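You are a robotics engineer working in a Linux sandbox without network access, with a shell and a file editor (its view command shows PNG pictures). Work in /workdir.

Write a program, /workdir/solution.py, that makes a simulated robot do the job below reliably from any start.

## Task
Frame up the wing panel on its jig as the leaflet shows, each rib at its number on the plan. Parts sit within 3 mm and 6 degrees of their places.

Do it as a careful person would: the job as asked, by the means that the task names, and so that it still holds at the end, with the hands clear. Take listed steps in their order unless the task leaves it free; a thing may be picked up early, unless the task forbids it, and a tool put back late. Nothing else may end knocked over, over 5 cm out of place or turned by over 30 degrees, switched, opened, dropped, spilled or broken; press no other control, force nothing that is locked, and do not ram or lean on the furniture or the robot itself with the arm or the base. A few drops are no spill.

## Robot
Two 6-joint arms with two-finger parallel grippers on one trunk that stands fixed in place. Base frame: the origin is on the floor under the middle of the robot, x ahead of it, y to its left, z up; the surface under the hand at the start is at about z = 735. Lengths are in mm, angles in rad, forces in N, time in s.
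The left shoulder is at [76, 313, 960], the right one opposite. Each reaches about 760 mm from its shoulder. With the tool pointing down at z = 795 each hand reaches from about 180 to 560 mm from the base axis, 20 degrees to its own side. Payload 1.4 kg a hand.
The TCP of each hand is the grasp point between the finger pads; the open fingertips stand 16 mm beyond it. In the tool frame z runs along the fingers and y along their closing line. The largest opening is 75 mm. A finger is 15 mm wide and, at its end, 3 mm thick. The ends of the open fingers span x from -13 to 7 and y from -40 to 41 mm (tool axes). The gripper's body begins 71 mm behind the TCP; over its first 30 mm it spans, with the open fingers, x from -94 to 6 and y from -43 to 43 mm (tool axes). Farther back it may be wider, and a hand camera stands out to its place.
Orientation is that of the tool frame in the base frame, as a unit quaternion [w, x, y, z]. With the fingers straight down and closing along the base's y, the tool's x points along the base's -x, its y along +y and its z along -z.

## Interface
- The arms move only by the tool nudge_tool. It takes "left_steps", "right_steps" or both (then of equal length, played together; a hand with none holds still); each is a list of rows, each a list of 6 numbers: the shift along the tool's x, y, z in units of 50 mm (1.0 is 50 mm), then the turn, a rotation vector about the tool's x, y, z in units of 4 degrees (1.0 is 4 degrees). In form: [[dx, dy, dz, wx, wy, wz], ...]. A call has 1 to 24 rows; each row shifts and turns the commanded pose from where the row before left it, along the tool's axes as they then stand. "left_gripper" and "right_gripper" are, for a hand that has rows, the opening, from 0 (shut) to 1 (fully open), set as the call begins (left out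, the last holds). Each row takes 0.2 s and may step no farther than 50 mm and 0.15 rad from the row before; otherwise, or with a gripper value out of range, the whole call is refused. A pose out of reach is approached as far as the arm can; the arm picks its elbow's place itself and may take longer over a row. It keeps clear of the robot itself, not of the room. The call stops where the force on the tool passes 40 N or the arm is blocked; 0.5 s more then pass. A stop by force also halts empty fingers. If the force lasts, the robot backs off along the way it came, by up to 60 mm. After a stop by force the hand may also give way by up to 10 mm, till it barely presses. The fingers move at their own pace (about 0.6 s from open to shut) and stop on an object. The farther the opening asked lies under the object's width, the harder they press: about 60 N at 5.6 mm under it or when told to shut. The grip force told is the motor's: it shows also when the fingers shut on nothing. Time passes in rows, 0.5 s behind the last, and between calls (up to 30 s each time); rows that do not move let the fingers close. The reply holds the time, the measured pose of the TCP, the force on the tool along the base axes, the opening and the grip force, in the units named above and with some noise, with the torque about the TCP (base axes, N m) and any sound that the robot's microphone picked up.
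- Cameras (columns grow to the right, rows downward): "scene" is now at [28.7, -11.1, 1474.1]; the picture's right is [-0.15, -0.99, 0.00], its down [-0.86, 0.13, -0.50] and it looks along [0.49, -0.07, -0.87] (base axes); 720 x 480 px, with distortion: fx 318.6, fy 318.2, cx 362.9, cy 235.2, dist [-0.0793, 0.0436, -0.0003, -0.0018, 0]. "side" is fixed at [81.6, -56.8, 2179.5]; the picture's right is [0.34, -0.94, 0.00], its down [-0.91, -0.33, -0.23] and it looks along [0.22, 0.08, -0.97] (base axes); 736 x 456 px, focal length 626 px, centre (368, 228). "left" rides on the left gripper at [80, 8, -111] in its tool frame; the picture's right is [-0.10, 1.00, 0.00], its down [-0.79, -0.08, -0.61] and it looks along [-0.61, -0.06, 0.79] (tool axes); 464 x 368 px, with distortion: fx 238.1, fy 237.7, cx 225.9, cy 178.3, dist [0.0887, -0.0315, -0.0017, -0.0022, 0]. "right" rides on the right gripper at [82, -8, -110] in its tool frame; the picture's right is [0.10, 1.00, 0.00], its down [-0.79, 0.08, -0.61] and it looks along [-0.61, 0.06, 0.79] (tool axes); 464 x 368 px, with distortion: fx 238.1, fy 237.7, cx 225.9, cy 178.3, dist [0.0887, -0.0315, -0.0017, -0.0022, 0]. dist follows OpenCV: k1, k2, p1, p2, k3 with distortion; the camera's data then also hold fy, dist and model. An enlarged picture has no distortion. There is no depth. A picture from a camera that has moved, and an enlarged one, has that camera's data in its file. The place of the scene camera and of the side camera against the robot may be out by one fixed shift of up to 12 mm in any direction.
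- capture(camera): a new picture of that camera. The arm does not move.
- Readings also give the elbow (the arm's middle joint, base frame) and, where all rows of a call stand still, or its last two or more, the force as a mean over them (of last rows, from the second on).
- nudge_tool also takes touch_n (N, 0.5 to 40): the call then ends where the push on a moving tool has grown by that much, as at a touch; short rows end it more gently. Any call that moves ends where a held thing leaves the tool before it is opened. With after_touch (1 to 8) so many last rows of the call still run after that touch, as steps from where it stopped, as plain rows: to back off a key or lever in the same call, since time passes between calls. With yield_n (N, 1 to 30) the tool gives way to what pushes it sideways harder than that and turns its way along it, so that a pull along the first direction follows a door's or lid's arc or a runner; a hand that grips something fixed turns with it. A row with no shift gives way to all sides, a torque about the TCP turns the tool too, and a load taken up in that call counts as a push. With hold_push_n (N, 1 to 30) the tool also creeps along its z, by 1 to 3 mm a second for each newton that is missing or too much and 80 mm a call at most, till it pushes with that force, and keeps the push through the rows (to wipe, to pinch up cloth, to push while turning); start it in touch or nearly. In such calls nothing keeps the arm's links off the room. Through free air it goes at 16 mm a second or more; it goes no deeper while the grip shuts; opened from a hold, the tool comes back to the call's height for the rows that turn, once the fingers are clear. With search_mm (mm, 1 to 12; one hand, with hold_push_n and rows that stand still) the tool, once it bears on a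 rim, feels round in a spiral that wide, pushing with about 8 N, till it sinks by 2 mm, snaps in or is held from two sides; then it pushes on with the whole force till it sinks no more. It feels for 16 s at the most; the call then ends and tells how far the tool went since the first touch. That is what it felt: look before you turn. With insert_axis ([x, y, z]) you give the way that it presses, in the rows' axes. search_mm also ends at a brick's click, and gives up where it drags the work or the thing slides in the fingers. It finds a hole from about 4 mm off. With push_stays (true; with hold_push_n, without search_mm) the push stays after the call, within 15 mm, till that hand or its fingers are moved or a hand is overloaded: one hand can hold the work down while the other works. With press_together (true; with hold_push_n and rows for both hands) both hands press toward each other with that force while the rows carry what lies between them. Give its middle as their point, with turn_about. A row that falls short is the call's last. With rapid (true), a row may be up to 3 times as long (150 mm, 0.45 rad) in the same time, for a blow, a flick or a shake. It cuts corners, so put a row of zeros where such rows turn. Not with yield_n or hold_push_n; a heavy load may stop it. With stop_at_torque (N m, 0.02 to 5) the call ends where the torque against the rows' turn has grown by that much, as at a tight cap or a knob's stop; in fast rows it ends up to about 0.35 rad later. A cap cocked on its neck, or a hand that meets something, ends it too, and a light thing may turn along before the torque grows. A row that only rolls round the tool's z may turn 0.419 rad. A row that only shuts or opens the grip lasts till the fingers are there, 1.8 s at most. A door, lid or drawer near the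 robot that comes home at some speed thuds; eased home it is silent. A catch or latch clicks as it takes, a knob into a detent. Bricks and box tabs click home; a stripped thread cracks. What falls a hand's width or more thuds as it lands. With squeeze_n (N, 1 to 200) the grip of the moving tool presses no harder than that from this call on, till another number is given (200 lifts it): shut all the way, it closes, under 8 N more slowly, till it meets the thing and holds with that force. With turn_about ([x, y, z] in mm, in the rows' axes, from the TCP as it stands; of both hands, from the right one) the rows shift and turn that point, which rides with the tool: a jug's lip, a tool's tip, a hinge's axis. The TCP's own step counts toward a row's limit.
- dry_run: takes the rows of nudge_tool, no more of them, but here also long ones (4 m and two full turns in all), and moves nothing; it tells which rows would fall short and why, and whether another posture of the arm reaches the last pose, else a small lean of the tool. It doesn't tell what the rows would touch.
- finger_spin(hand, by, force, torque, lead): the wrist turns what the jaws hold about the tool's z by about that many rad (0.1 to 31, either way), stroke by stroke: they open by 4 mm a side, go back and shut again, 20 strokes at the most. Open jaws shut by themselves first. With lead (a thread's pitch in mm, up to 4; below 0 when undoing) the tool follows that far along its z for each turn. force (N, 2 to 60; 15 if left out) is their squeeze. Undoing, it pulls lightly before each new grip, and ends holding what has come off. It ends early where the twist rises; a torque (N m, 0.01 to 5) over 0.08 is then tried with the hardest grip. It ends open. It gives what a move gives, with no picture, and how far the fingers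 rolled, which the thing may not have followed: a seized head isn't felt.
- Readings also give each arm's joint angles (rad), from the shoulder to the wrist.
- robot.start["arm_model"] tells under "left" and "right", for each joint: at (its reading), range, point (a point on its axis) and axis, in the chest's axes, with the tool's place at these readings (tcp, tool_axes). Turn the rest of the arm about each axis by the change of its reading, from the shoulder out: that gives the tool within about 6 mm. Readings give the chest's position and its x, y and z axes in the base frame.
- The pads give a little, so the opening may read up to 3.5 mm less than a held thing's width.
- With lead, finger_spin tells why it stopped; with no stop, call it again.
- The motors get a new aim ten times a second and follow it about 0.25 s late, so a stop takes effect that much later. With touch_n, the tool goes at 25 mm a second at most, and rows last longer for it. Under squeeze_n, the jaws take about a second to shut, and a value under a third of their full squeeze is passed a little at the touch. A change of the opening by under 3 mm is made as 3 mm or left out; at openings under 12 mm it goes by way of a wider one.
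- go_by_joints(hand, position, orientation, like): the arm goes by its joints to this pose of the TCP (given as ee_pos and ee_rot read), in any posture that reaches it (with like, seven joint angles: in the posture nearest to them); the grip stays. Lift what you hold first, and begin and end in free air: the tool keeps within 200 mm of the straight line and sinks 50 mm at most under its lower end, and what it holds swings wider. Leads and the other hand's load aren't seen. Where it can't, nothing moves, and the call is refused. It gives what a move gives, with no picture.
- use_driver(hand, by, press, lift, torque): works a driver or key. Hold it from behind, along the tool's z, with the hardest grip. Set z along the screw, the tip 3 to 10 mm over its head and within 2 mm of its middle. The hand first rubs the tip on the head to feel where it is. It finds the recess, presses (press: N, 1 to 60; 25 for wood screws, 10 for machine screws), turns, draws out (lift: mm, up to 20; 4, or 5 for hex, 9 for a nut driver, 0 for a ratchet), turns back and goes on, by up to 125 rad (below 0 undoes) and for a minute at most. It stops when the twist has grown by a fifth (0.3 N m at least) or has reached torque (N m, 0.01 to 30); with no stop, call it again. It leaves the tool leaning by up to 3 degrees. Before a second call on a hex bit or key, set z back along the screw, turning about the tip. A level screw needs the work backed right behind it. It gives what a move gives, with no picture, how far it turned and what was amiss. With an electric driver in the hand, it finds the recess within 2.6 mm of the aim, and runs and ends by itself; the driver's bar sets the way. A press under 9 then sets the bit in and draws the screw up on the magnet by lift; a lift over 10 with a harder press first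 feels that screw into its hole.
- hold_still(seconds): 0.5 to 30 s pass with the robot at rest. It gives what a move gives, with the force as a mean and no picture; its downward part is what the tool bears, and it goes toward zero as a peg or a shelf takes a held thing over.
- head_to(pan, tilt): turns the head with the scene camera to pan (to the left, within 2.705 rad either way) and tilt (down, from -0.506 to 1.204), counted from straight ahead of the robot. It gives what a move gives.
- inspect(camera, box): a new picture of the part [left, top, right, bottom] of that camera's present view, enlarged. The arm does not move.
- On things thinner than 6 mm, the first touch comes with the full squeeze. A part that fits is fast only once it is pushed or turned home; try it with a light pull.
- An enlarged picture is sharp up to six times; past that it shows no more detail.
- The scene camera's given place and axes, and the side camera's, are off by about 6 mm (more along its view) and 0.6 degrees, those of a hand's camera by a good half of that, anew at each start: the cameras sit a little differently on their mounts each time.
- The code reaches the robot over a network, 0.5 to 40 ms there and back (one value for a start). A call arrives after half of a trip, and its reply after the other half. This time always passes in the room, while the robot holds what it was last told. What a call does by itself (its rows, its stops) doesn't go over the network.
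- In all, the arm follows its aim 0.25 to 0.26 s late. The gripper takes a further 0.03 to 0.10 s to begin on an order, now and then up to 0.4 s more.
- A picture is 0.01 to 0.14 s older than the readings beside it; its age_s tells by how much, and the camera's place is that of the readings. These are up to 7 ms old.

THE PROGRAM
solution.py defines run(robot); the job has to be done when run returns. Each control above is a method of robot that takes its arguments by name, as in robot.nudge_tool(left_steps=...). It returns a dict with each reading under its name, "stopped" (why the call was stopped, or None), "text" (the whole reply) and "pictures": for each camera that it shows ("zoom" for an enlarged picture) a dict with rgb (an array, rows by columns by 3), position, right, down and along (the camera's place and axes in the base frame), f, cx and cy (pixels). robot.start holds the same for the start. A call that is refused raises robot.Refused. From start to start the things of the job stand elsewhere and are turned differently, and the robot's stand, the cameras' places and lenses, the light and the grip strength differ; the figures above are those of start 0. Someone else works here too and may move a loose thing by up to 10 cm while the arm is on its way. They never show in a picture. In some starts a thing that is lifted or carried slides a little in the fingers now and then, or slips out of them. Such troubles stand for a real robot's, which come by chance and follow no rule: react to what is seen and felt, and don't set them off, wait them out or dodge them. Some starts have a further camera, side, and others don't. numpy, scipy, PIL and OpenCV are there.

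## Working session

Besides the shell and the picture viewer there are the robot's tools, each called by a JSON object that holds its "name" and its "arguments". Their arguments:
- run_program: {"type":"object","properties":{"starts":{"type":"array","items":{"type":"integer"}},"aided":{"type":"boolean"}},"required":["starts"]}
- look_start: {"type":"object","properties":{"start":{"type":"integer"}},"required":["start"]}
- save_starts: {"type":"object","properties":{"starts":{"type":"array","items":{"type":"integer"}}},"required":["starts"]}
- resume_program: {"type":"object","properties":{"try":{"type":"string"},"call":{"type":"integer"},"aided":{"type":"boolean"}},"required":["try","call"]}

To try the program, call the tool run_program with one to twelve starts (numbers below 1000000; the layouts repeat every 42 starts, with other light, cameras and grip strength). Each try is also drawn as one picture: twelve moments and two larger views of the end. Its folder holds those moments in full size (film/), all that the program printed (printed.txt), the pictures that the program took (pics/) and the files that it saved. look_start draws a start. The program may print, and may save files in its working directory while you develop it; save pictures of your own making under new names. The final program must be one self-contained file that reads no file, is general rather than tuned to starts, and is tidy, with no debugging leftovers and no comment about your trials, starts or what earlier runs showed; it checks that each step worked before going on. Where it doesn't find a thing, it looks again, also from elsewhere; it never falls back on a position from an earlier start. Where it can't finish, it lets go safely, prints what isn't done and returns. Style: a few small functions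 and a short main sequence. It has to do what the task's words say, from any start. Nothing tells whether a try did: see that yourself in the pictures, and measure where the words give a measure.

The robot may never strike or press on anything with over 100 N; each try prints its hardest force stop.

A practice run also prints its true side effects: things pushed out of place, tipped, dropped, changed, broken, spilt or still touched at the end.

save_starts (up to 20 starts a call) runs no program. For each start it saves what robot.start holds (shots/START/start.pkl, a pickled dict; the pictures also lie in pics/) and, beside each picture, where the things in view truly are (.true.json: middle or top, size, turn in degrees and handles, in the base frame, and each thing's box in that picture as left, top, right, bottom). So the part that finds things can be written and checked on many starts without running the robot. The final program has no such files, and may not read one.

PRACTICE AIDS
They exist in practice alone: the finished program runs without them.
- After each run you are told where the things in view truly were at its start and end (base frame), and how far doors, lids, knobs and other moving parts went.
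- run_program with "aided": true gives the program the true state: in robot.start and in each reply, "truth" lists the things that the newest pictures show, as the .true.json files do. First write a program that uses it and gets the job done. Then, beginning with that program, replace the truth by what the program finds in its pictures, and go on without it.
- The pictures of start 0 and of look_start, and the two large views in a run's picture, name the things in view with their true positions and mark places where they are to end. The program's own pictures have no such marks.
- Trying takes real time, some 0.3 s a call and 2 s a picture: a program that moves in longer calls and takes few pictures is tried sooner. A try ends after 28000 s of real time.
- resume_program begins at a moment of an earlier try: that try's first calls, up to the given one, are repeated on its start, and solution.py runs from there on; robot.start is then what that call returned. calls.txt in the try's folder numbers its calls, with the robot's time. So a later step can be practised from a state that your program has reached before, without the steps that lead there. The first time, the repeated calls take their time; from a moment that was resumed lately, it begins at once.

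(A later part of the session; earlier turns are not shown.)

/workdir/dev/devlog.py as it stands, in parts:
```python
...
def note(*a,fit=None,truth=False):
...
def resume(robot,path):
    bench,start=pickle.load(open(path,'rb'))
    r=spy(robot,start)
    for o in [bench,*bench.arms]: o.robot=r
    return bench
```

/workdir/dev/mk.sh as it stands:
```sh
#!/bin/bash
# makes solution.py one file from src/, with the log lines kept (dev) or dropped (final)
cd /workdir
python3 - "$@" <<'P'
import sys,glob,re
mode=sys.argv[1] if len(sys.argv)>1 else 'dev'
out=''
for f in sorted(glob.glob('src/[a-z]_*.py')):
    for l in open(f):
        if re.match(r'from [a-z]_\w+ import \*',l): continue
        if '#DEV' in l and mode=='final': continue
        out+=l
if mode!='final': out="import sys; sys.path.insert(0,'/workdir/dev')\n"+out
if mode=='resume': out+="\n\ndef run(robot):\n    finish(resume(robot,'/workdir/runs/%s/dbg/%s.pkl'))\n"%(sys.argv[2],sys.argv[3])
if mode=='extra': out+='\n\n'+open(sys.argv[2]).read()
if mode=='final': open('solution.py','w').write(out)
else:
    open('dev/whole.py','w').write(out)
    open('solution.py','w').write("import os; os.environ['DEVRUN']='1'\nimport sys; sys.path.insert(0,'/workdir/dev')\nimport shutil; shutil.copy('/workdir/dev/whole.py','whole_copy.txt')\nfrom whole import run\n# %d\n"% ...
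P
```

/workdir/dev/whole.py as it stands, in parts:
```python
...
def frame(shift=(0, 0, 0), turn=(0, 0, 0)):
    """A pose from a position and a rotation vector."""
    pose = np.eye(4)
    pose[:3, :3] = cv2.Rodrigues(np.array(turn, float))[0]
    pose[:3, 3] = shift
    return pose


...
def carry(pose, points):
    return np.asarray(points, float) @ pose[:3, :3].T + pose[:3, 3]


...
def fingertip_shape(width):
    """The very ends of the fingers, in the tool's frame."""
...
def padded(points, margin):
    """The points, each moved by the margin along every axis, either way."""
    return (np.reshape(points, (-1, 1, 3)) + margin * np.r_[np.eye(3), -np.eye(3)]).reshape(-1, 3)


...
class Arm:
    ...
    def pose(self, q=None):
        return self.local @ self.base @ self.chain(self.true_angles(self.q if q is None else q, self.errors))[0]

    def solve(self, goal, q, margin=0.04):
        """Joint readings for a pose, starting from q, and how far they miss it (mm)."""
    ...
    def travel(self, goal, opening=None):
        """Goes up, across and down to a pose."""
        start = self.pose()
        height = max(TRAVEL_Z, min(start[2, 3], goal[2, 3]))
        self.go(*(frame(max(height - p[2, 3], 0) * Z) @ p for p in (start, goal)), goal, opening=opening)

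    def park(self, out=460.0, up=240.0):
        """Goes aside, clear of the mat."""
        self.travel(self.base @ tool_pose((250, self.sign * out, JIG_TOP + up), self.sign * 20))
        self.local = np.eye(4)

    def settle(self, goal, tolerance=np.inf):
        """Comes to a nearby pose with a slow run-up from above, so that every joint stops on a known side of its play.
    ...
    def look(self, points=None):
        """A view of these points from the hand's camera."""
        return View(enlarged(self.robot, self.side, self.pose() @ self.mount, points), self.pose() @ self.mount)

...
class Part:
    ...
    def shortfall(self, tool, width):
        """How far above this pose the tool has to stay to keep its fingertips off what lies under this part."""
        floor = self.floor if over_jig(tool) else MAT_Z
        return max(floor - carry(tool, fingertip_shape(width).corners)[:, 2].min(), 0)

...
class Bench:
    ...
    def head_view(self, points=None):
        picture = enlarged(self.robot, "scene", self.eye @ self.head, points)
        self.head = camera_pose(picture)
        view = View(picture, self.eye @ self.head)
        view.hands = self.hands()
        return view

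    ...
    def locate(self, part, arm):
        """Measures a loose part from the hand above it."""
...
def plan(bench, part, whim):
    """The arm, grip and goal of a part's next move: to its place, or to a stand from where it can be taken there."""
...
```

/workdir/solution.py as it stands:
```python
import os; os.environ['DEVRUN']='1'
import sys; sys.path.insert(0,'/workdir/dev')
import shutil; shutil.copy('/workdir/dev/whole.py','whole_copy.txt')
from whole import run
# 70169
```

{"name": "run_program", "arguments": {"starts": [21,29,26,22,11,10], "aided": true}}

```text
start 21: the program ran to its end; ended at 402 s after 168 calls; force stops 0; side effects: none; picture: runs/035_start21/film.png
truly, at the start (base frame, mm): wing jig middle [493.0, 30.0, 761.0], turned -90.0 degrees; leading edge strip middle [680.0, 36.0, 767.0], turned -93.0 degrees; trailing edge strip middle [634.0, 36.0, 762.0], turned -84.0 degrees; slotted spar web middle [359.0, 40.0, 756.0], turned -90.0 degrees; numbered rib middle [461.0, -315.0, 759.0], turned -180.0 degrees; numbered rib middle [461.0, 382.0, 759.0], turned 180.0 degrees; numbered rib middle [573.0, -312.0, 758.0], turned 180.0 degrees; numbered rib middle [573.0, 384.0, 758.0], turned 180.0 degrees; numbered rib middle [405.0, -310.0, 758.0], turned -180.0 degrees; numbered rib middle [405.0, 387.0, 757.0], turned -180.0 degrees; numbered rib middle [517.0, -307.0, 757.0], turned 180.0 degrees; numbered rib middle [517.0, 389.0, 756.0], turned 180.0 degrees; numbered rib middle [629.0, 390.0, 756.0], turned 180.0 degrees; top spar middle [327.0, 30.0, 762.0], turned -90.0 degrees; wing tip block middle [636.0, -284.0, 753.0], turned -4.0 degrees; green project board middle [505.0, 30.0, 747.0],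 turned -90.0 degrees
truly, at the end (base frame, mm): wing jig middle [493.0, 30.0, 761.0], turned -90.0 degrees; leading edge strip middle [413.0, 35.0, 771.0], turned -90.0 degrees; trailing edge strip middle [553.0, 36.0, 766.0], turned -90.0 degrees; slotted spar web middle [359.0, 40.0, 756.0], turned -90.0 degrees; numbered rib middle [461.0, -315.0, 759.0], turned -180.0 degrees; numbered rib middle [461.0, 382.0, 759.0], turned -180.0 degrees; numbered rib middle [573.0, -312.0, 758.0], turned -180.0 degrees; numbered rib middle [573.0, 384.0, 758.0], turned -180.0 degrees; numbered rib middle [405.0, -310.0, 758.0], turned -180.0 degrees; numbered rib middle [405.0, 387.0, 757.0], turned -180.0 degrees; numbered rib middle [517.0, -307.0, 757.0], turned -180.0 degrees; numbered rib middle [517.0, 389.0, 756.0], turned -180.0 degrees; numbered rib middle [629.0, 390.0, 756.0], turned -180.0 degrees; top spar middle [327.0, 30.0, 762.0], turned -90.0 degrees; wing tip block middle [636.0, -284.0, 753.0], turned -4.0 degrees; racing drone middle [458.0, 831.0, 963.0], turned -2.0 degrees

start 29: the program crashed; ended at 425 s after 222 calls; force stops 0; side effects: none; picture: runs/035_start29/film.png
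truly, at the start (base frame, mm): wing jig middle [493.0, 30.0, 761.0], turned -90.0 degrees; leading edge strip middle [680.0, 36.0, 767.0], turned -93.0 degrees; trailing edge strip middle [634.0, 36.0, 762.0], turned -84.0 degrees; slotted spar web middle [359.0, 40.0, 756.0], turned -90.0 degrees; numbered rib middle [461.0, -315.0, 759.0], turned -180.0 degrees; numbered rib middle [461.0, 382.0, 759.0], turned 180.0 degrees; numbered rib middle [573.0, -312.0, 758.0], turned 180.0 degrees; numbered rib middle [573.0, 384.0, 758.0], turned 180.0 degrees; numbered rib middle [405.0, -310.0, 758.0], turned -180.0 degrees; numbered rib middle [405.0, 387.0, 757.0], turned -180.0 degrees; numbered rib middle [517.0, -307.0, 757.0], turned 180.0 degrees; numbered rib middle [517.0, 389.0, 756.0], turned 180.0 degrees; numbered rib middle [629.0, 390.0, 756.0], turned 180.0 degrees; top spar middle [327.0, 30.0, 762.0], turned -90.0 degrees; wing tip block middle [636.0, -284.0, 753.0], turned -4.0 degrees; racing drone middle [458.0, 831.0, 963.0], turned -2.0 degrees
truly, at the end (base frame, mm): wing jig middle [490.0, 30.0, 761.0], turned -89.0 degrees; leading edge strip middle [410.0, 36.0, 771.0], turned -89.0 degrees; trailing edge strip middle [608.0, 43.0, 758.0], turned -83.0 degrees; slotted spar web middle [359.0, 40.0, 756.0], turned -90.0 degrees; numbered rib middle [461.0, -315.0, 759.0], turned 180.0 degrees; numbered rib middle [461.0, 382.0, 759.0], turned 180.0 degrees; numbered rib middle [573.0, -312.0, 758.0], turned 180.0 degrees; numbered rib middle [573.0, 384.0, 758.0], turned 180.0 degrees; numbered rib middle [405.0, -310.0, 758.0], turned 180.0 degrees; numbered rib middle [405.0, 387.0, 757.0], turned 180.0 degrees; numbered rib middle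 [517.0, -307.0, 757.0], turned 180.0 degrees; numbered rib middle [517.0, 389.0, 756.0], turned 180.0 degrees; numbered rib middle [629.0, 390.0, 756.0], turned 180.0 degrees; top spar middle [327.0, 30.0, 762.0], turned -90.0 degrees; wing tip block middle [636.0, -284.0, 753.0], turned -4.0 degrees; racing drone middle [458.0, 831.0, 963.0], turned -2.0 degrees
trailing edge: the trailing edge is not between the fingers
trailing edge: the trailing edge is out of reach
trailing edge: the trailing edge is out of reach
trailing edge: the trailing edge is out of reach
trailing edge: the trailing edge is out of reach
trailing edge: the trailing edge is out of reach
trailing edge: the trailing edge is out of reach
Traceback (most recent call last):
  File "/workdir/dev/whole.py", line 1362, in run
    build(bench, part)
    ~~~~~^^^^^^^^^^^^^
  File "/workdir/dev/whole.py", line 1307, in build
    raise Trouble(f"the {part.name} is not in its place")
whole.Trouble: the trailing edge is not in its place

start 26: the program ran to its end; ended at 426 s after 185 calls; force stops 0; side effects: none; picture: runs/035_start26/film.png
truly, at the start (base frame, mm): wing jig middle [493.0, -70.0, 761.0], turned -90.0 degrees; leading edge strip middle [680.0, -64.0, 767.0], turned -93.0 degrees; trailing edge strip middle [634.0, -64.0, 762.0], turned -84.0 degrees; slotted spar web middle [359.0, -60.0, 756.0], turned -90.0 degrees; numbered rib middle [461.0, -415.0, 759.0], turned -180.0 degrees; numbered rib middle [461.0, 282.0, 759.0], turned 180.0 degrees; numbered rib middle [573.0, -412.0, 758.0], turned 180.0 degrees; numbered rib middle [573.0, 284.0, 758.0], turned 180.0 degrees; numbered rib middle [405.0, -410.0, 758.0], turned -180.0 degrees; numbered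 rib middle [405.0, 287.0, 757.0], turned -180.0 degrees; numbered rib middle [517.0, -407.0, 757.0], turned 180.0 degrees; numbered rib middle [517.0, 289.0, 756.0], turned 180.0 degrees; numbered rib middle [629.0, 290.0, 756.0], turned 180.0 degrees; top spar middle [327.0, -70.0, 762.0], turned -90.0 degrees; wing tip block middle [636.0, -384.0, 753.0], turned -4.0 degrees; green project board middle [505.0, -70.0, 747.0], turned -90.0 degrees
truly, at the end (base frame, mm): wing jig middle [493.0, -70.0, 761.0], turned -90.0 degrees; leading edge strip middle [412.0, -64.0, 771.0], turned -90.0 degrees; trailing edge strip middle [553.0, -64.0, 766.0], turned -90.0 degrees; slotted spar web middle [359.0, -60.0, 756.0], turned -90.0 degrees; numbered rib middle [461.0, -415.0, 759.0], turned -180.0 degrees; numbered rib middle [461.0, 282.0, 759.0], turned -180.0 degrees; numbered rib middle [573.0, -412.0, 758.0], turned -180.0 degrees; numbered rib middle [573.0, 284.0, 758.0], turned -180.0 degrees; numbered rib middle [405.0, -410.0, 758.0], turned -180.0 degrees; numbered rib middle [405.0, 287.0, 757.0], turned -180.0 degrees; numbered rib middle [517.0, -407.0, 757.0], turned -180.0 degrees; numbered rib middle [517.0, 289.0, 756.0], turned -180.0 degrees; numbered rib middle [629.0, 290.0, 756.0], turned -180.0 degrees; top spar middle [327.0, -70.0, 762.0], turned -90.0 degrees; wing tip block middle [636.0, -384.0, 753.0], turned -4.0 degrees; racing drone middle [458.0, 731.0, 963.0], turned -2.0 degrees

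start 22: the program ran to its end; ended at 416 s after 174 calls; force stops 0; side effects: none; picture: runs/035_start22/film.png
truly, at the start (base frame, mm): wing jig middle [493.0, -20.0, 761.0], turned -90.0 degrees; leading edge strip middle [680.0, -14.0, 767.0], turned -93.0 degrees; trailing edge strip middle [634.0, -14.0, 762.0], turned -84.0 degrees; slotted spar web middle [359.0, -10.0, 756.0], turned -90.0 degrees; numbered rib middle [461.0, -365.0, 759.0], turned -180.0 degrees; numbered rib middle [461.0, 332.0, 759.0], turned 180.0 degrees; numbered rib middle [573.0, -362.0, 758.0], turned 180.0 degrees; numbered rib middle [573.0, 334.0, 758.0], turned 180.0 degrees; numbered rib middle [405.0, -360.0, 758.0], turned -180.0 degrees; numbered rib middle [405.0, 337.0, 757.0], turned -180.0 degrees; numbered rib middle [517.0, -357.0, 757.0], turned 180.0 degrees; numbered rib middle [517.0, 339.0, 756.0], turned 180.0 degrees; numbered rib middle [629.0, 340.0, 756.0], turned 180.0 degrees; top spar middle [327.0, -20.0, 762.0], turned -90.0 degrees; wing tip block middle [636.0, -334.0, 753.0], turned -4.0 degrees; green project board middle [505.0, -20.0, 747.0], turned -90.0 degrees
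truly, at the end (base frame, mm): wing jig middle [493.0, -20.0, 761.0], turned -90.0 degrees; leading edge strip middle [413.0, -14.0, 771.0], turned -90.0 degrees; trailing edge strip middle [554.0, -14.0, 766.0], turned -90.0 degrees; slotted spar web middle [359.0, -10.0, 756.0], turned -90.0 degrees; numbered rib middle [461.0, -365.0, 759.0], turned 180.0 degrees; numbered rib middle [461.0, 332.0, 759.0], turned 180.0 degrees; numbered rib middle [573.0, -362.0, 758.0], turned 180.0 degrees; numbered rib middle [573.0, 334.0, 758.0], turned 180.0 degrees; numbered rib middle [405.0, -360.0, 758.0], turned 180.0 degrees; numbered rib middle [405.0, 337.0, 757.0], turned 180.0 degrees; numbered rib middle [517.0, -357.0, 757.0], turned 180.0 degrees; numbered rib middle [517.0, 339.0, 756.0], turned 180.0 degrees; numbered rib middle [629.0, 340.0, 756.0], turned 180.0 degrees; top spar middle [327.0, -20.0, 762.0], turned -90.0 degrees; wing tip block middle [636.0, -334.0, 753.0], turned -4.0 degrees; carbon arm middle [249.0, 684.0, 952.0], turned 3.0 degrees

start 11: the program ran to its end; ended at 358 s after 150 calls; force stops 0; side effects: none; picture: runs/035_start11/film.png
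truly, at the start (base frame, mm): wing jig middle [493.0, 30.0, 761.0], turned -90.0 degrees; leading edge strip middle [680.0, 36.0, 767.0], turned -93.0 degrees; trailing edge strip middle [634.0, 36.0, 762.0], turned -84.0 degrees; slotted spar web middle [359.0, 40.0, 756.0], turned -90.0 degrees; numbered rib middle [461.0, -315.0, 759.0], turned -180.0 degrees; numbered rib middle [461.0, 382.0, 759.0], turned 180.0 degrees; numbered rib middle [573.0, -312.0, 758.0], turned 180.0 degrees; numbered rib middle [573.0, 384.0, 758.0], turned 180.0 degrees; numbered rib middle [405.0, -310.0, 758.0], turned -180.0 degrees; numbered rib middle [405.0, 387.0, 757.0], turned -180.0 degrees; numbered rib middle [517.0, -307.0, 757.0], turned 180.0 degrees; numbered rib middle [517.0, 389.0, 756.0], turned 180.0 degrees; numbered rib middle [629.0, 390.0, 756.0], turned 180.0 degrees; top spar middle [327.0, 30.0, 762.0], turned -90.0 degrees; wing tip block middle [636.0, -284.0, 753.0], turned -4.0 degrees; racing drone middle [458.0, 831.0, 963.0], turned -2.0 degrees
truly, at the end (base frame, mm): wing jig middle [493.0, 30.0, 761.0], turned -90.0 degrees; leading edge strip middle [413.0, 36.0, 771.0], turned -90.0 degrees; trailing edge strip middle [553.0, 35.0, 766.0], turned -90.0 degrees; slotted spar web middle [359.0, 40.0, 756.0], turned -90.0 degrees; numbered rib middle [461.0, -315.0, 759.0], turned 180.0 degrees; numbered rib middle [461.0, 382.0, 759.0], turned 180.0 degrees; numbered rib middle [573.0, -312.0, 758.0], turned 180.0 degrees; numbered rib middle [573.0, 384.0, 758.0], turned 180.0 degrees; numbered rib middle [405.0, -310.0, 758.0], turned 180.0 degrees; numbered rib middle [405.0, 387.0, 757.0], turned 180.0 degrees; numbered rib middle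 [517.0, -307.0, 757.0], turned 180.0 degrees; numbered rib middle [517.0, 389.0, 756.0], turned 180.0 degrees; numbered rib middle [629.0, 390.0, 756.0], turned 180.0 degrees; top spar middle [327.0, 30.0, 762.0], turned -90.0 degrees; wing tip block middle [636.0, -284.0, 753.0], turned -4.0 degrees; racing drone middle [458.0, 831.0, 963.0], turned -2.0 degrees

start 10: the program ran to its end; ended at 417 s after 183 calls; force stops 0; side effects: none; picture: runs/035_start10/film.png
truly, at the start (base frame, mm): wing jig middle [443.0, 30.0, 761.0], turned -90.0 degrees; leading edge strip middle [630.0, 36.0, 767.0], turned -93.0 degrees; trailing edge strip middle [584.0, 36.0, 762.0], turned -84.0 degrees; slotted spar web middle [309.0, 40.0, 756.0], turned -90.0 degrees; numbered rib middle [411.0, -315.0, 759.0], turned -180.0 degrees; numbered rib middle [411.0, 382.0, 759.0], turned 180.0 degrees; numbered rib middle [523.0, -312.0, 758.0], turned 180.0 degrees; numbered rib middle [523.0, 384.0, 758.0], turned 180.0 degrees; numbered rib middle [355.0, -310.0, 758.0], turned -180.0 degrees; numbered rib middle [355.0, 387.0, 757.0], turned -180.0 degrees; numbered rib middle [467.0, -307.0, 757.0], turned 180.0 degrees; numbered rib middle [467.0, 389.0, 756.0], turned 180.0 degrees; numbered rib middle [579.0, 390.0, 756.0], turned 180.0 degrees; top spar middle [277.0, 30.0, 762.0], turned -90.0 degrees; wing tip block middle [586.0, -284.0, 753.0], turned -4.0 degrees; green project board middle [455.0, 30.0, 747.0], turned -90.0 degrees
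truly, at the end (base frame, mm): wing jig middle [443.0, 30.0, 761.0], turned -90.0 degrees; leading edge strip middle [363.0, 35.0, 771.0], turned -90.0 degrees; trailing edge strip middle [504.0, 36.0, 766.0], turned -90.0 degrees; slotted spar web middle [309.0, 40.0, 756.0], turned -90.0 degrees; numbered rib middle [411.0, -315.0, 759.0], turned 180.0 degrees; numbered rib middle [411.0, 382.0, 759.0], turned 180.0 degrees; numbered rib middle [523.0, -312.0, 758.0], turned 180.0 degrees; numbered rib middle [523.0, 384.0, 758.0], turned 180.0 degrees; numbered rib middle [355.0, -310.0, 758.0], turned 180.0 degrees; numbered rib middle [355.0, 387.0, 757.0], turned 180.0 degrees; numbered rib middle [467.0, -307.0, 757.0], turned 180.0 degrees; numbered rib middle [467.0, 389.0, 756.0], turned 180.0 degrees; numbered rib middle [579.0, 390.0, 756.0], turned 180.0 degrees; top spar middle [277.0, 30.0, 762.0], turned -90.0 degrees; wing tip block middle [586.0, -284.0, 753.0], turned -4.0 degrees; carbon arm middle [199.0, 734.0, 952.0], turned 3.0 degrees
```

```bash
cd /workdir; for s in 21 29 26 22 11 10; do echo "== $s"; grep -E "^plan|closed|PLACED|PRINT|RETRY|locate|STOPPED|SOUND" runs/035_start$s/log.txt | cut -c1-170 | head -16; done
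```

```text
== 21
plan leading edge 156.24 left [-95.4   -7.57  12.96  29.52 -24.42  -6.54] [-80.     5.8    0.     0.     0.   -87.19] 
  locate 0.84 125 [ 0.48 -0.26  0.02  0.07 -0.03 -0.06] doubt [1.74 0.17 0.28 0.2  0.09 0.08] [f18]
  closed 7.70 50.00 [-2.2  -4.35 -4.58 -1.45  0.11 -0.05] 
PLACED leading edge True 0.53 0.48 
plan trailing edge 333.18 right [ 142.46   -3.68    7.79  -49.53   22.01 -167.2 ] [ -6.5   32.5    6.6    1.54   1.54 -90.  ] 
  locate 0.88 191 [ 0.58 -0.15  0.36  0.07 -0.01 -0.02] doubt [0.33 0.1  0.24 0.19 0.08 0.04] [f32]
  closed 20.70 12.90 [-0.32 -0.62 -0.66 -0.29  0.25  0.16] 
plan trailing edge 71.43 right [ 95.4   -0.    13.13  38.96  -0.   175.75] [ 60.81   5.3    0.    -0.    -0.   -96.04] 
  locate 0.87 139 [-0.24  0.26  0.02  0.   -0.    0.36] doubt [1.63 0.09 0.25 0.2  0.09 0.05] [f35]
  closed 20.70 50.60 [ 0.69 -0.51 -1.38  0.05 -0.08  0.31] 
PLACED trailing edge True 0.48 1.12 
== 29
plan leading edge 145.87 left [-95.4   -6.87  13.63  26.57 -24.53  -5.89] [-80.     5.8    0.     0.     0.   -87.19] 
  locate 0.84 114 [ 0.93  0.45  0.07  0.07 -0.04  0.3 ] doubt [1.75 0.18 0.29 0.2  0.09 0.08] [f17]
  closed 7.80 50.10 [ 0.25 -5.5  -1.6  -1.01  0.13 -0.17] 
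  RETRY the leading edge has not gone in 
PLACED leading edge True 0.35 0.06 
plan trailing edge 326.39 left [-97.46  -3.68   7.79  14.58 -32.81  -4.32] [ -6.5   32.5    6.6    1.54   1.54 -90.  ] 
  locate 0.87 154 [ 0.57 -0.06  0.03  0.   -0.04  0.03] doubt [1.78 0.09 0.24 0.2  0.08 0.04] [f39]
  closed 0.00 13.50 [ 0.66  0.73  4.56  0.5  -0.54 -0.43] 
PRINT trailing edge: the trailing edge is not between the fingers
PRINT trailing edge: the trailing edge is out of reach
PRINT trailing edge: the trailing edge is out of reach
PRINT trailing edge: the trailing edge is out of reach
PRINT trailing edge: the trailing edge is out of reach
PRINT trailing edge: the trailing edge is out of reach
PRINT trailing edge: the trailing edge is out of reach
== 26
plan leading edge 123.19 right [  95.4    -5.42   14.87  -37.38   31.25 -168.59] [-80.     5.8    0.     0.     0.   -87.19] 
  locate 0.86 120 [-1.54  0.41  0.12  0.09  0.05 -0.24] doubt [1.74 0.12 0.29 0.2  0.09 0.06] [f17]
  closed 8.00 52.70 [ 0.71 -1.95  0.38 -0.41 -0.02  0.14] 
PLACED leading edge True 0.65 0.38 
plan trailing edge 228.71 right [ 142.46   -2.23    9.66  -50.26   13.35 -169.67] [ -6.5   32.5    6.6    1.54   1.54 -90.  ] 
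  locate 0.86 190 [ 0.2  -0.05  0.2   0.02  0.02 -0.04] doubt [0.29 0.1  0.23 0.19 0.08 0.04] [f31]
  closed 20.80 10.90 [ 0.17 -1.24  2.73 -0.04  0.19  0.11] 
plan trailing edge 28.07 right [ 89.9    0.    14.07   7.85  -0.   179.84] [ 60.81   5.3    0.    -0.    -0.   -96.04] 
  locate 0.90 88 [-0.    1.61 -0.02 -0.   -0.   -0.1 ] doubt [2.   0.12 0.28 0.2  0.1  0.07] [f34]
  closed 20.80 52.80 [-0.23  0.09  1.29 -0.15  0.16 -0.03] 
  RETRY the trailing edge has not gone in 
  RETRY the trailing edge has not gone in 
PLACED trailing edge True 0.86 0.95 
== 22
plan leading edge 151.11 left [-97.46  -6.46  12.82  26.25 -32.38  -7.77] [-80.     5.8    0.     0.     0.   -87.19] 
  locate 0.87 120 [ 1.14  0.31  0.11  0.07 -0.05  0.23] doubt [1.81 0.13 0.29 0.2  0.09 0.06] [f18]
  closed 8.00 50.20 [-0.51 -3.24 -1.32 -0.65  0.28 -0.3 ] 
PLACED leading edge True 0.51 0.58 
plan trailing edge 310.96 left [-97.46  -3.68   7.79  14.58 -32.81  -4.32] [ -6.5   32.5    6.6    1.54   1.54 -90.  ] 
  locate 0.88 155 [-0.05 -0.11  0.1   0.02 -0.    0.04] doubt [1.79 0.09 0.23 0.2  0.08 0.04] [f32]
  closed 20.70 9.30 [ 0.87 -0.99  0.88 -0.1   0.07 -0.12] 
plan trailing edge 59.32 right [ 95.4   -0.    13.13  38.96  -0.   175.75] [ 60.81   5.3    0.    -0.    -0.   -96.04] 
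  locate 0.84 143 [ 0.9   3.36  0.04  0.01 -0.04  0.01] doubt [1.69 0.09 0.25 0.2  0.09 0.04] [f35]
  closed 20.70 49.70 [ 0.23 -0.03 -1.43 -0.03  0.02 -0.02] 
PLACED trailing edge True 1.67 0.64 
== 11
plan leading edge 138.89 left [-92.69  -7.19  14.26  26.85 -14.72  -3.53] [-80.     5.8    0.     0.     0.   -87.19] 
  locate 0.84 114 [-0.15  0.42 -0.03  0.1  -0.    0.3 ] doubt [2.   0.17 0.3  0.2  0.1  0.07] [f17]
  closed 7.80 53.80 [-0.19 -3.4  -0.65 -0.74 -0.13 -0.24] 
PLACED leading edge True 0.38 0.53 
plan trailing edge 290.50 left [-142.46   -2.96    8.74   11.67  -32.88   -3.46] [ -6.5   32.5    6.6    1.54   1.54 -90.  ] 
  locate 0.90 193 [-0.12  0.05  0.05  0.02  0.01  0.07] doubt [0.37 0.11 0.24 0.19 0.08 0.04] [f31]
  closed 21.10 10.70 [ 0.21  0.22  3.18  0.25 -0.12 -0.22] 
plan trailing edge 60.95 left [-52.46   0.    12.24   0.   -33.     0.  ] [ 60.81   5.3    0.    -0.    -0.   -96.04] 
  locate 0.89 138 [ 0.05  2.18 -0.02  0.   -0.03  0.45] doubt [1.71 0.07 0.23 0.2  0.09 0.05] [f34]
  closed 20.70 54.40 [ 0.6   1.32  1.79  0.27 -0.28 -0.28] 
PLACED trailing edge True 0.31 1.10 
== 10
plan leading edge 105.08 left [-97.46  -3.68  15.12  14.58 -32.81  -4.32] [-80.     5.8    0.     0.     0.   -87.19] 
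  locate 0.82 144 [ 0.29  0.05  0.05 -0.01 -0.01  0.03] doubt [1.84 0.09 0.28 0.19 0.09 0.05] [f19]
  closed 8.20 51.20 [-0.37 -1.32  1.17 -0.33 -0.04 -0.07] 
PLACED leading edge True 0.47 1.21 
plan trailing edge 180.17 left [-52.46  -1.49  10.56   5.83 -32.97  -1.73] [ -6.5   32.5    6.6    1.54   1.54 -90.  ] 
  locate 0.89 133 [ 0.39 -0.07  0.17  0.01 -0.03  0.05] doubt [1.68 0.07 0.23 0.2  0.08 0.05] [f33]
  closed 21.20 11.50 [ 0.31  1.63  4.57  0.33 -0.18 -0.19] 
plan trailing edge 27.87 left [-89.9    0.    14.07   0.    -5.     0.  ] [ 60.81   5.3    0.    -0.    -0.   -96.04] 
  locate 0.91 91 [ 0.    0.54 -0.04 -0.01  0.   -0.2 ] doubt [2.   0.11 0.28 0.2  0.1  0.06] [f36]
  closed 20.80 51.40 [-1.3  -0.87  0.21 -0.05 -0.02 -0.09] 
  RETRY the trailing edge has not gone in 
  RETRY the trailing edge has not gone in 
PLACED trailing edge True 1.21 0.42 
```

```bash
cd /workdir; dev/lg.sh 035_start29 trailing_edge 60 | cut -c1-190; cat dev/lg.sh
```

```text
#!/bin/bash
# lg.sh RUN FROMTAG [N]: compact log from a checkpoint on
sed -n "/== checkpoint $2/,\$p" /workdir/runs/$1/log.txt | grep -v -E "^ *(register|settle|lower) |^ *\[|^parts|^SHORT" | head -${3:-40} | cut -c1-${4:-170}
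```

```bash
cd /workdir; sed -n '/== checkpoint leading/,$p' runs/035_start29/log.txt | cut -c1-180 | head -75
```

```text
== checkpoint leading edge calls 58 robot time 137.6 real 239 cpu 45
plan leading edge 145.87 left [-95.4   -6.87  13.63  26.57 -24.53  -5.89] [-80.     5.8    0.     0.     0.   -87.19] 
      settle 1 3.08 [-1.59  0.23  2.85 -0.03 -0.17 -0.04] 
   register 0.78 616 [-1.9   0.38 -0.21 -0.3  -0.1   0.04] [f16]
  locate 0.84 114 [ 0.93  0.45  0.07  0.07 -0.04  0.3 ] doubt [1.75 0.18 0.29 0.2  0.09 0.08] [f17]
      settle 1 1.87 [ 1.16 -0.73  1.58 -0.12 -0.05  0.1 ] 
      settle 3 0.65 [ 0.83  0.45  0.11 -0.17  0.08  0.04] 
  closed 7.80 50.10 [ 0.25 -5.5  -1.6  -1.01  0.13 -0.17] 
      settle 1 1.29 [-0.29 -0.04 -0.91 -0.04  0.11 -0.19] 
   register 0.79 254 [-0.2   1.21 -0.59  0.11  0.18  0.1 ] [f18]
   register 0.78 866 [ 1.14  1.14 -0.56  0.04 -0.15 -0.04] [f19]
   register 0.86 745 [ 0.19 -0.69  0.32  0.04  0.18 -0.06] [f20]
  sight leading edge 0.73 208 moved [ 0.39  0.17  0.61  1.34 -0.25 -0.3 ] doubt [0.1  0.04 0.22 0.3  0.05 0.01] [f21]
  at [-0.31 -0.37 28.07 -0.13 -1.41 -0.37] true [-82.   6.  34. -90.   1.]
      settle 7 0.75 [-0.06 -0.65 -0.37  0.01  0.   -0.05] 
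      lower [ 0.37 -0.6   4.25 -0.05 -0.06  0.08] [-0.1  1.1  5.5] 
   register 0.73 203 [ 0.24  0.19 -0.29 -0.12 -0.08 -0.01] [f22]
   register 0.81 785 [ 0.06  0.21 -0.52  0.02 -0.05 -0.01] [f23]
   register 0.78 556 [ 0.01  1.26  1.12 -0.09  0.07 -0.08] [f24]
  sight leading edge 0.78 216 moved [-0.09 -0.15 -0.74 -0.   -0.72  0.04] doubt [0.09 0.04 0.21 0.3  0.05 0.01] [f25]
  at [ 0.32 -0.63  4.44 -0.88 -0.04  0.04] true [-80.   5.  13. -90.   1.]
  down off 0.66 4.47 rest 2.91 
  RETRY the leading edge has not gone in 
      settle 1 1.59 [ 1.09 -0.02  0.37 -0.03 -0.01  0.1 ] 
   register 0.77 231 [-0.32 -0.53  0.45  0.01  0.13  0.07] [f26]
   register 0.80 701 [-0.05 -0.19  0.07  0.04  0.05 -0.04] [f27]
   register 0.84 751 [-1.13 -0.47  0.8   0.02 -0.11  0.05] [f28]
  sight leading edge 0.79 212 moved [-0.26  0.06  0.06 -0.27 -0.01  0.02] doubt [0.1  0.04 0.22 0.38 0.05 0.01] [f29]
  at [ 1.47  0.12 18.72 -0.06  0.14  0.2 ] true [-80.   6.  26. -90.   0.]
      settle 2 0.62 [ 0.32  0.29 -0.43  0.09  0.09 -0.13] 
      lower [ 0.05 -0.19  4.38  0.07  0.16  0.17] [0.7 1.  7.2] 
   register 0.74 184 [ 0.08  0.43 -0.44  0.05 -0.1  -0.15] [f30]
   register 0.80 802 [ 0.15 -0.14 -0.33 -0.02 -0.06 -0.01] [f31]
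   register 0.77 539 [ 0.27  1.42  0.79 -0.04  0.11 -0.11] [f32]
  sight leading edge 0.79 223 moved [ 0.72 -0.1  -0.27  0.3  -0.15 -0.04] doubt [0.11 0.04 0.2  0.28 0.05 0.01] [f33]
  at [-0.03 -0.64  2.79 -0.01  0.03  0.12] true [-80.   6.  11. -90.   0.]
  down off 0.67 0.60 rest 2.21 
   register 0.74 215 [-0.57 -0.19  1.1   0.15 -0.11 -0.03] [f34]
   register 0.79 537 [-0.07 -0.21  0.43 -0.   -0.01  0.04] [f35]
   register 0.81 798 [-1.29 -0.52  0.4   0.11 -0.01 -0.01] [f36]
  sight leading edge 0.81 231 moved [-0.98  0.37 -2.81 -0.25 -0.   -0.09] doubt [0.1  0.04 0.26 0.25 0.07 0.01] [f37]
  at [ 0.1   0.35 -0.02 -0.02  0.28  0.03] true [-80.   6.   8. -90.   0.]
PLACED leading edge True 0.35 0.06 
== checkpoint trailing edge calls 107 robot time 243.3 real 433 cpu 61
plan trailing edge 326.39 left [-97.46  -3.68   7.79  14.58 -32.81  -4.32] [ -6.5   32.5    6.6    1.54   1.54 -90.  ] 
      settle 1 3.55 [-0.18 -1.32  3.39 -0.14 -0.16  0.11] 
   register 0.78 914 [-2.06 -0.22 -0.35 -0.23  0.09 -0.05] [f38]
  locate 0.87 154 [ 0.57 -0.06  0.03  0.   -0.04  0.03] doubt [1.78 0.09 0.24 0.2  0.08 0.04] [f39]
      settle 1 1.97 [ 1.47 -0.14  1.68 -0.11  0.05 -0.06] 
        TRUTH wing jig [490.  30. 761. -89.   0.] change [-2.  0.  0.  1.  0.]
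        TRUTH leading edge strip [410.  36. 771. -89.   0.] change [-2.  0.  0.  1.  0.]
      settle 16 5.08 [ 6.83  0.45  0.29  0.23 -1.54  0.15] 
  closed 0.00 13.50 [ 0.66  0.73  4.56  0.5  -0.54 -0.43] 
PRINT trailing edge: the trailing edge is not between the fingers
jig [0.22 0.87 0.87] [-3.18  0.33 -0.    0.    0.    0.01] [f40]
confirm trailing edge [0.46 0.35] [123.19  10.39  -8.12   5.42  -5.9  -90.18] [f41]
confirm spar web [0.85 0.33] [-129.89   11.04  -16.24    0.89   -0.88  -90.69] [f42]
confirm rib W1 [0.87 0.26] [ -33.23 -316.94  -13.82    0.54   -0.06  -90.54] [f43]
confirm rib W2 [0.87 0.43] [-23.37 377.58 -16.62   0.37   0.17 -90.51] [f44]
confirm rib W3 [0.86 0.41] [  78.89 -318.52  -14.56    0.65   -0.14  -90.48] [f45]
confirm rib W4 [0.88 0.42] [ 87.74 375.52 -15.4    0.32  -0.03 -90.56] [f46]
confirm rib W5 [0.86 0.39] [ -88.14 -316.99  -15.33    0.42   -0.27  -90.64] [f47]
confirm rib W6 [0.87 0.37] [-80.22 377.31 -15.1    0.39   0.15 -90.48] [f48]
confirm rib W7 [0.84 0.48] [  23.15 -317.94  -14.54    0.63   -0.22  -90.5 ] [f49]
confirm rib W8 [0.85 0.55] [ 31.85 376.23 -15.36   0.54   0.09 -90.37] [f50]
confirm rib W9 [0.86 0.55] [143.34 374.71 -15.     0.53   0.03 -90.36] [f51]
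confirm top spar [0.9  0.28] [-161.8     1.33   -5.04   -1.33    1.38  -90.64] [f52]
confirm tip block [0.89 0.3 ] [ 119.7  -314.28  -16.9    -0.2    -0.26   85.38] [f53]
parts
 [[0.83]] 
trailing edge 0.83 [119.32   9.36 -12.76   0.06  -0.07  91.49] 
PRINT trailing edge: the trailing edge is out of reach
jig [0.22 0.86 0.86] [ 0.01 -0.05 -0.    0.    0.    0.  ] [f54]
confirm trailing edge [0.87 0.4 ] [117.84   9.1  -10.9    1.94   1.15  91.86] [f55]
confirm spar web [0.87 0.33] [-129.91   11.14  -16.24    0.88   -0.87  -90.7 ] [f56]
```

```bash
cd /workdir; ls runs/035_start29/film | head -30; sed -n '108,135p' runs/035_start29/calls.txt | cut -c1-150; ls runs/035_start29/pics | sed -n '30,50p'
```

```text
00_0s.png
01_46s.png
02_66s.png
03_100s.png
04_120s.png
05_149s.png
06_180s.png
07_216s.png
08_257s.png
09_321s.png
10_377s.png
11_425s.png
108 253.4 s nudge_tool
109 256.7 s nudge_tool
110 259.5 s nudge_tool
111 259.5 s inspect
112 262.9 s nudge_tool
113 265.5 s nudge_tool
114 268.2 s nudge_tool
115 270.9 s nudge_tool
116 273.7 s nudge_tool
117 276.5 s nudge_tool
118 279.2 s nudge_tool
119 281.9 s nudge_tool
120 284.6 s nudge_tool
121 287.4 s nudge_tool
122 290.1 s nudge_tool
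123 293.1 s nudge_tool
124 295.9 s nudge_tool
125 298.6 s nudge_tool
126 301.3 s nudge_tool
127 304.0 s nudge_tool
128 306.7 s nudge_tool
129 310.4 s nudge_tool
130 311.2 s go_by_joints
131 312.5 s nudge_tool
132 314.6 s nudge_tool
133 315.4 s go_by_joints
134 320.8 s nudge_tool
135 321.7 s nudge_tool
015_zoom.png
019_zoom.json
019_zoom.png
020_zoom.json
020_zoom.png
024_zoom.json
024_zoom.png
028_zoom.json
028_zoom.png
032_zoom.json
032_zoom.png
036_zoom.json
036_zoom.png
041_zoom.json
041_zoom.png
048_zoom.json
048_zoom.png
049_zoom.json
049_zoom.png
053_zoom.json
053_zoom.png
```

```bash
cd /workdir; cat > dev/x3.py <<'E'
def run(robot):
    import devlog
    r=resume(robot,'/workdir/runs/035_start29/dbg/trailing_edge.pkl'); bench=r
    devlog.VERB[0]=['left']; devlog.CUR[0]=None
    part=bench.parts[1]
    arm, grip, goal = plan(bench, part, 0)
    arm.mate.park(400, 130)
    arm.local = np.eye(4)
    def above(height):
        tool = part.pose @ inv(grip)
        return frame((height + max(part.shortfall(tool, part.opening) - 0.7, 0)) * Z) @ tool
    clear = part.height - part.grasp[2] + 12
    arm.travel(above(clear), opening=part.opening)
    arm.settle(above(clear))
    bench.locate(part, arm)
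    arm.settle(above(clear), 3)
    tips=fingertip_shape(35).corners
    note('goal tips\n',carry(above(0),tips))
    for k in range(3):
        with suppress(Trouble): arm.settle(above(0))
        note('q',arm.q,arm.solve(above(0),arm.q)[0],arm.ahead*1000,arm.way,'\n',carry(arm.pose(),tips)[[0,1,2,3,8,9,10,11]])
        cv2.imwrite('h%d.png'%k,arm.look(padded(carry(arm.pose(),tips),25)).rgb[...,::-1])
        cv2.imwrite('s%d.png'%k,bench.head_view(padded(carry(arm.pose(),tips),60)).rgb[...,::-1])
    note(arm.range)
E
dev/mk.sh extra dev/x3.py
```

```text
(no output)
```

{"name": "resume_program", "arguments": {"try": "035_start29", "call": 107, "aided": true}}

```text
start 29: the program ran to its end; ended at 270 s after 14 calls; force stops 0; side effects: wp trailing is still touched; picture: runs/036_start29/film.png
truly, at the start (base frame, mm): wing jig middle [493.0, 30.0, 761.0], turned -90.0 degrees; leading edge strip middle [680.0, 36.0, 767.0], turned -93.0 degrees; trailing edge strip middle [634.0, 36.0, 762.0], turned -84.0 degrees; slotted spar web middle [359.0, 40.0, 756.0], turned -90.0 degrees; numbered rib middle [461.0, -315.0, 759.0], turned -180.0 degrees; numbered rib middle [461.0, 382.0, 759.0], turned 180.0 degrees; numbered rib middle [573.0, -312.0, 758.0], turned 180.0 degrees; numbered rib middle [573.0, 384.0, 758.0], turned 180.0 degrees; numbered rib middle [405.0, -310.0, 758.0], turned -180.0 degrees; numbered rib middle [405.0, 387.0, 757.0], turned -180.0 degrees; numbered rib middle [517.0, -307.0, 757.0], turned 180.0 degrees; numbered rib middle [517.0, 389.0, 756.0], turned 180.0 degrees; numbered rib middle [629.0, 390.0, 756.0], turned 180.0 degrees; top spar middle [327.0, 30.0, 762.0], turned -90.0 degrees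; wing tip block middle [636.0, -284.0, 753.0], turned -4.0 degrees; racing drone middle [458.0, 831.0, 963.0], turned -2.0 degrees
truly, at the end (base frame, mm): wing jig middle [493.0, 30.0, 761.0], turned -90.0 degrees; leading edge strip middle [413.0, 36.0, 771.0], turned -90.0 degrees; trailing edge strip middle [634.0, 36.0, 762.0], turned -84.0 degrees; slotted spar web middle [359.0, 40.0, 756.0], turned -90.0 degrees; numbered rib middle [461.0, -315.0, 759.0], turned 180.0 degrees; numbered rib middle [461.0, 382.0, 759.0], turned 180.0 degrees; numbered rib middle [573.0, -312.0, 758.0], turned 180.0 degrees; numbered rib middle [573.0, 384.0, 758.0], turned 180.0 degrees; numbered rib middle [405.0, -310.0, 758.0], turned 180.0 degrees; numbered rib middle [405.0, 387.0, 757.0], turned 180.0 degrees; numbered rib middle [517.0, -307.0, 757.0], turned 180.0 degrees; numbered rib middle [517.0, 389.0, 756.0], turned 180.0 degrees; numbered rib middle [629.0, 390.0, 756.0], turned 180.0 degrees; top spar middle [327.0, 30.0, 762.0], turned -90.0 degrees; wing tip block middle [636.0, -284.0, 753.0], turned -4.0 degrees; green project board middle [505.0, 30.0, 747.0], turned -90.0 degrees
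[ WARN:0@309.223] global loadsave.cpp:1063 imwrite_ Unsupported depth image for selected encoder is fallbacked to CV_8U.
```

```bash
cd /workdir/runs/036_start29; cut -c1-200 log.txt | head -90; python3 -c "
import cv2,numpy as np
a=cv2.imread('h2.png');b=cv2.imread('s2.png');b=cv2.resize(b,(int(b.shape[1]*a.shape[0]/b.shape[0]),a.shape[0]))
cv2.imwrite('/workdir/dev/pics/m.png',np.hstack([a,b]))"
```

```text
plan trailing edge 326.39 left [-97.46  -3.68   7.79  14.58 -32.81  -4.32] [ -6.5   32.5    6.6    1.54   1.54 -90.  ] 
          call 1 nudge_tool [('left', [0.394, 0.548, 1.847, 0.635, 1.19, -1.03], [0.1, 0.2, -3.8], [393.6, 132.1, 803.0])]
          call 2 nudge_tool [('left', [0.218, 1.182, 0.824, 0.754, 1.089, -1.281], [1.4, -0.4, 2.3], [627.5, 133.1, 783.1])]
          call 3 nudge_tool [('left', [0.22, 1.161, 0.843, 0.745, 1.077, -1.285], [1.8, 1.0, 2.8], [626.5, 130.0, 789.6])]
      settle 1 2.98 [-0.38 -2.29  2.41 -0.3  -0.2  -0.05] 
   register 0.79 855 [-2.13 -0.49 -0.51 -0.25  0.13 -0.11] [f1]
  locate 0.89 157 [ 0.52 -0.02 -0.01  0.   -0.03  0.04] doubt [1.79 0.09 0.23 0.2  0.08 0.04] [f2]
          call 5 nudge_tool [('left', [0.218, 1.187, 0.789, 0.782, 1.086, -1.288], [2.3, 0.6, 2.7], [629.6, 132.0, 790.3])]
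      settle 1 2.89 [1.18 0.78 2.72 0.05 0.04 0.09] 
goal tips
 [[123.85  90.98 -10.49]
 [125.34  99.66 -15.93]
 [122.54  99.66 -16.7 ]
 [121.05  90.98 -11.26]
 [118.2   87.58  10.03]
 [121.77 108.38  -2.99]
 [116.28 108.37  -4.51]
 [112.71  87.58   8.52]
 [157.79  91.01  -1.16]
 [159.28  99.69  -6.6 ]
 [162.07  99.69  -5.83]
 [160.58  91.01  -0.39]
 [152.14  87.6   19.37]
 [155.71 108.4    6.34]
 [161.21 108.41   7.85]
 [157.64  87.61  20.88]] 
          call 6 nudge_tool [('left', [0.215, 1.192, 0.813, 0.71, 1.077, -1.295], [-6.1, 1.5, 6.4], [638.2, 131.5, 784.2])]
      settle 1 19.53 [ 9.64  0.33 17.93 -0.77 -2.27 -0.14] 
q [ 0.21  1.19  0.81  0.71  1.08 -1.3 ] [ 0.22  1.21  0.84  0.71  1.09 -1.29] [  5.81  28.17  17.55 -11.7   16.39   7.58] [ 1.  1.  1. -1.  1.  1.] 
 [[134.08  91.13   7.05]
 [135.81  99.73   1.56]
 [133.04  99.73   0.68]
 [131.32  91.12   6.17]
 [167.62  91.21  17.72]
 [169.35  99.81  12.23]
 [172.11  99.82  13.11]
 [170.39  91.22  18.6 ]] 
          call 9 nudge_tool [('left', [0.218, 1.194, 0.812, 0.71, 1.086, -1.285], [0.4, 1.4, 7.2], [638.2, 130.6, 784.1])]
      settle 1 19.39 [ 9.66 -0.56 17.8  -0.51 -2.17  0.3 ] 
q [ 0.22  1.19  0.81  0.71  1.09 -1.29] [ 0.22  1.21  0.84  0.71  1.09 -1.29] [  6.38  32.56  23.35 -11.8   16.28   6.77] [ 1.  1.  1. -1.  1.  1.] 
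 [[134.16  90.21   6.9 ]
 [135.81  98.85   1.44]
 [133.05  98.83   0.57]
 [131.4   90.19   6.02]
 [167.73  90.5   17.51]
 [169.38  99.14  12.05]
 [172.14  99.17  12.93]
 [170.49  90.53  18.38]] 
          call 12 nudge_tool [('left', [0.218, 1.194, 0.817, 0.7, 1.08, -1.29], [1.7, 1.1, 8.0], [639.3, 129.7, 783.4])]
      settle 1 19.20 [10.7  -1.45 17.16 -0.8  -2.59 -0.04] 
q [ 0.22  1.19  0.82  0.7   1.08 -1.29] [ 0.22  1.21  0.84  0.71  1.09 -1.29] [ 7.06 36.78 28.03 -9.18 17.59  7.25] [ 1.  1.  1. -1.  1.  1.] 
 [[135.25  89.33   6.22]
 [136.99  97.93   0.74]
 [134.23  97.92  -0.16]
 [132.49  89.31   5.33]
 [168.73  89.47  17.08]
 [170.48  98.07  11.59]
 [173.24  98.08  12.49]
 [171.49  89.48  17.97]] 
[[-2.58  3.02]
 [-1.54  2.06]
 [ 0.55  3.05]
 [-1.54  1.54]
 [ 0.03  3.11]
 [-2.06  2.06]] 
```

View /workdir/dev/pics/m.png

```text
The path /workdir/dev/pics/m.png does not exist. Please provide a valid path.
```

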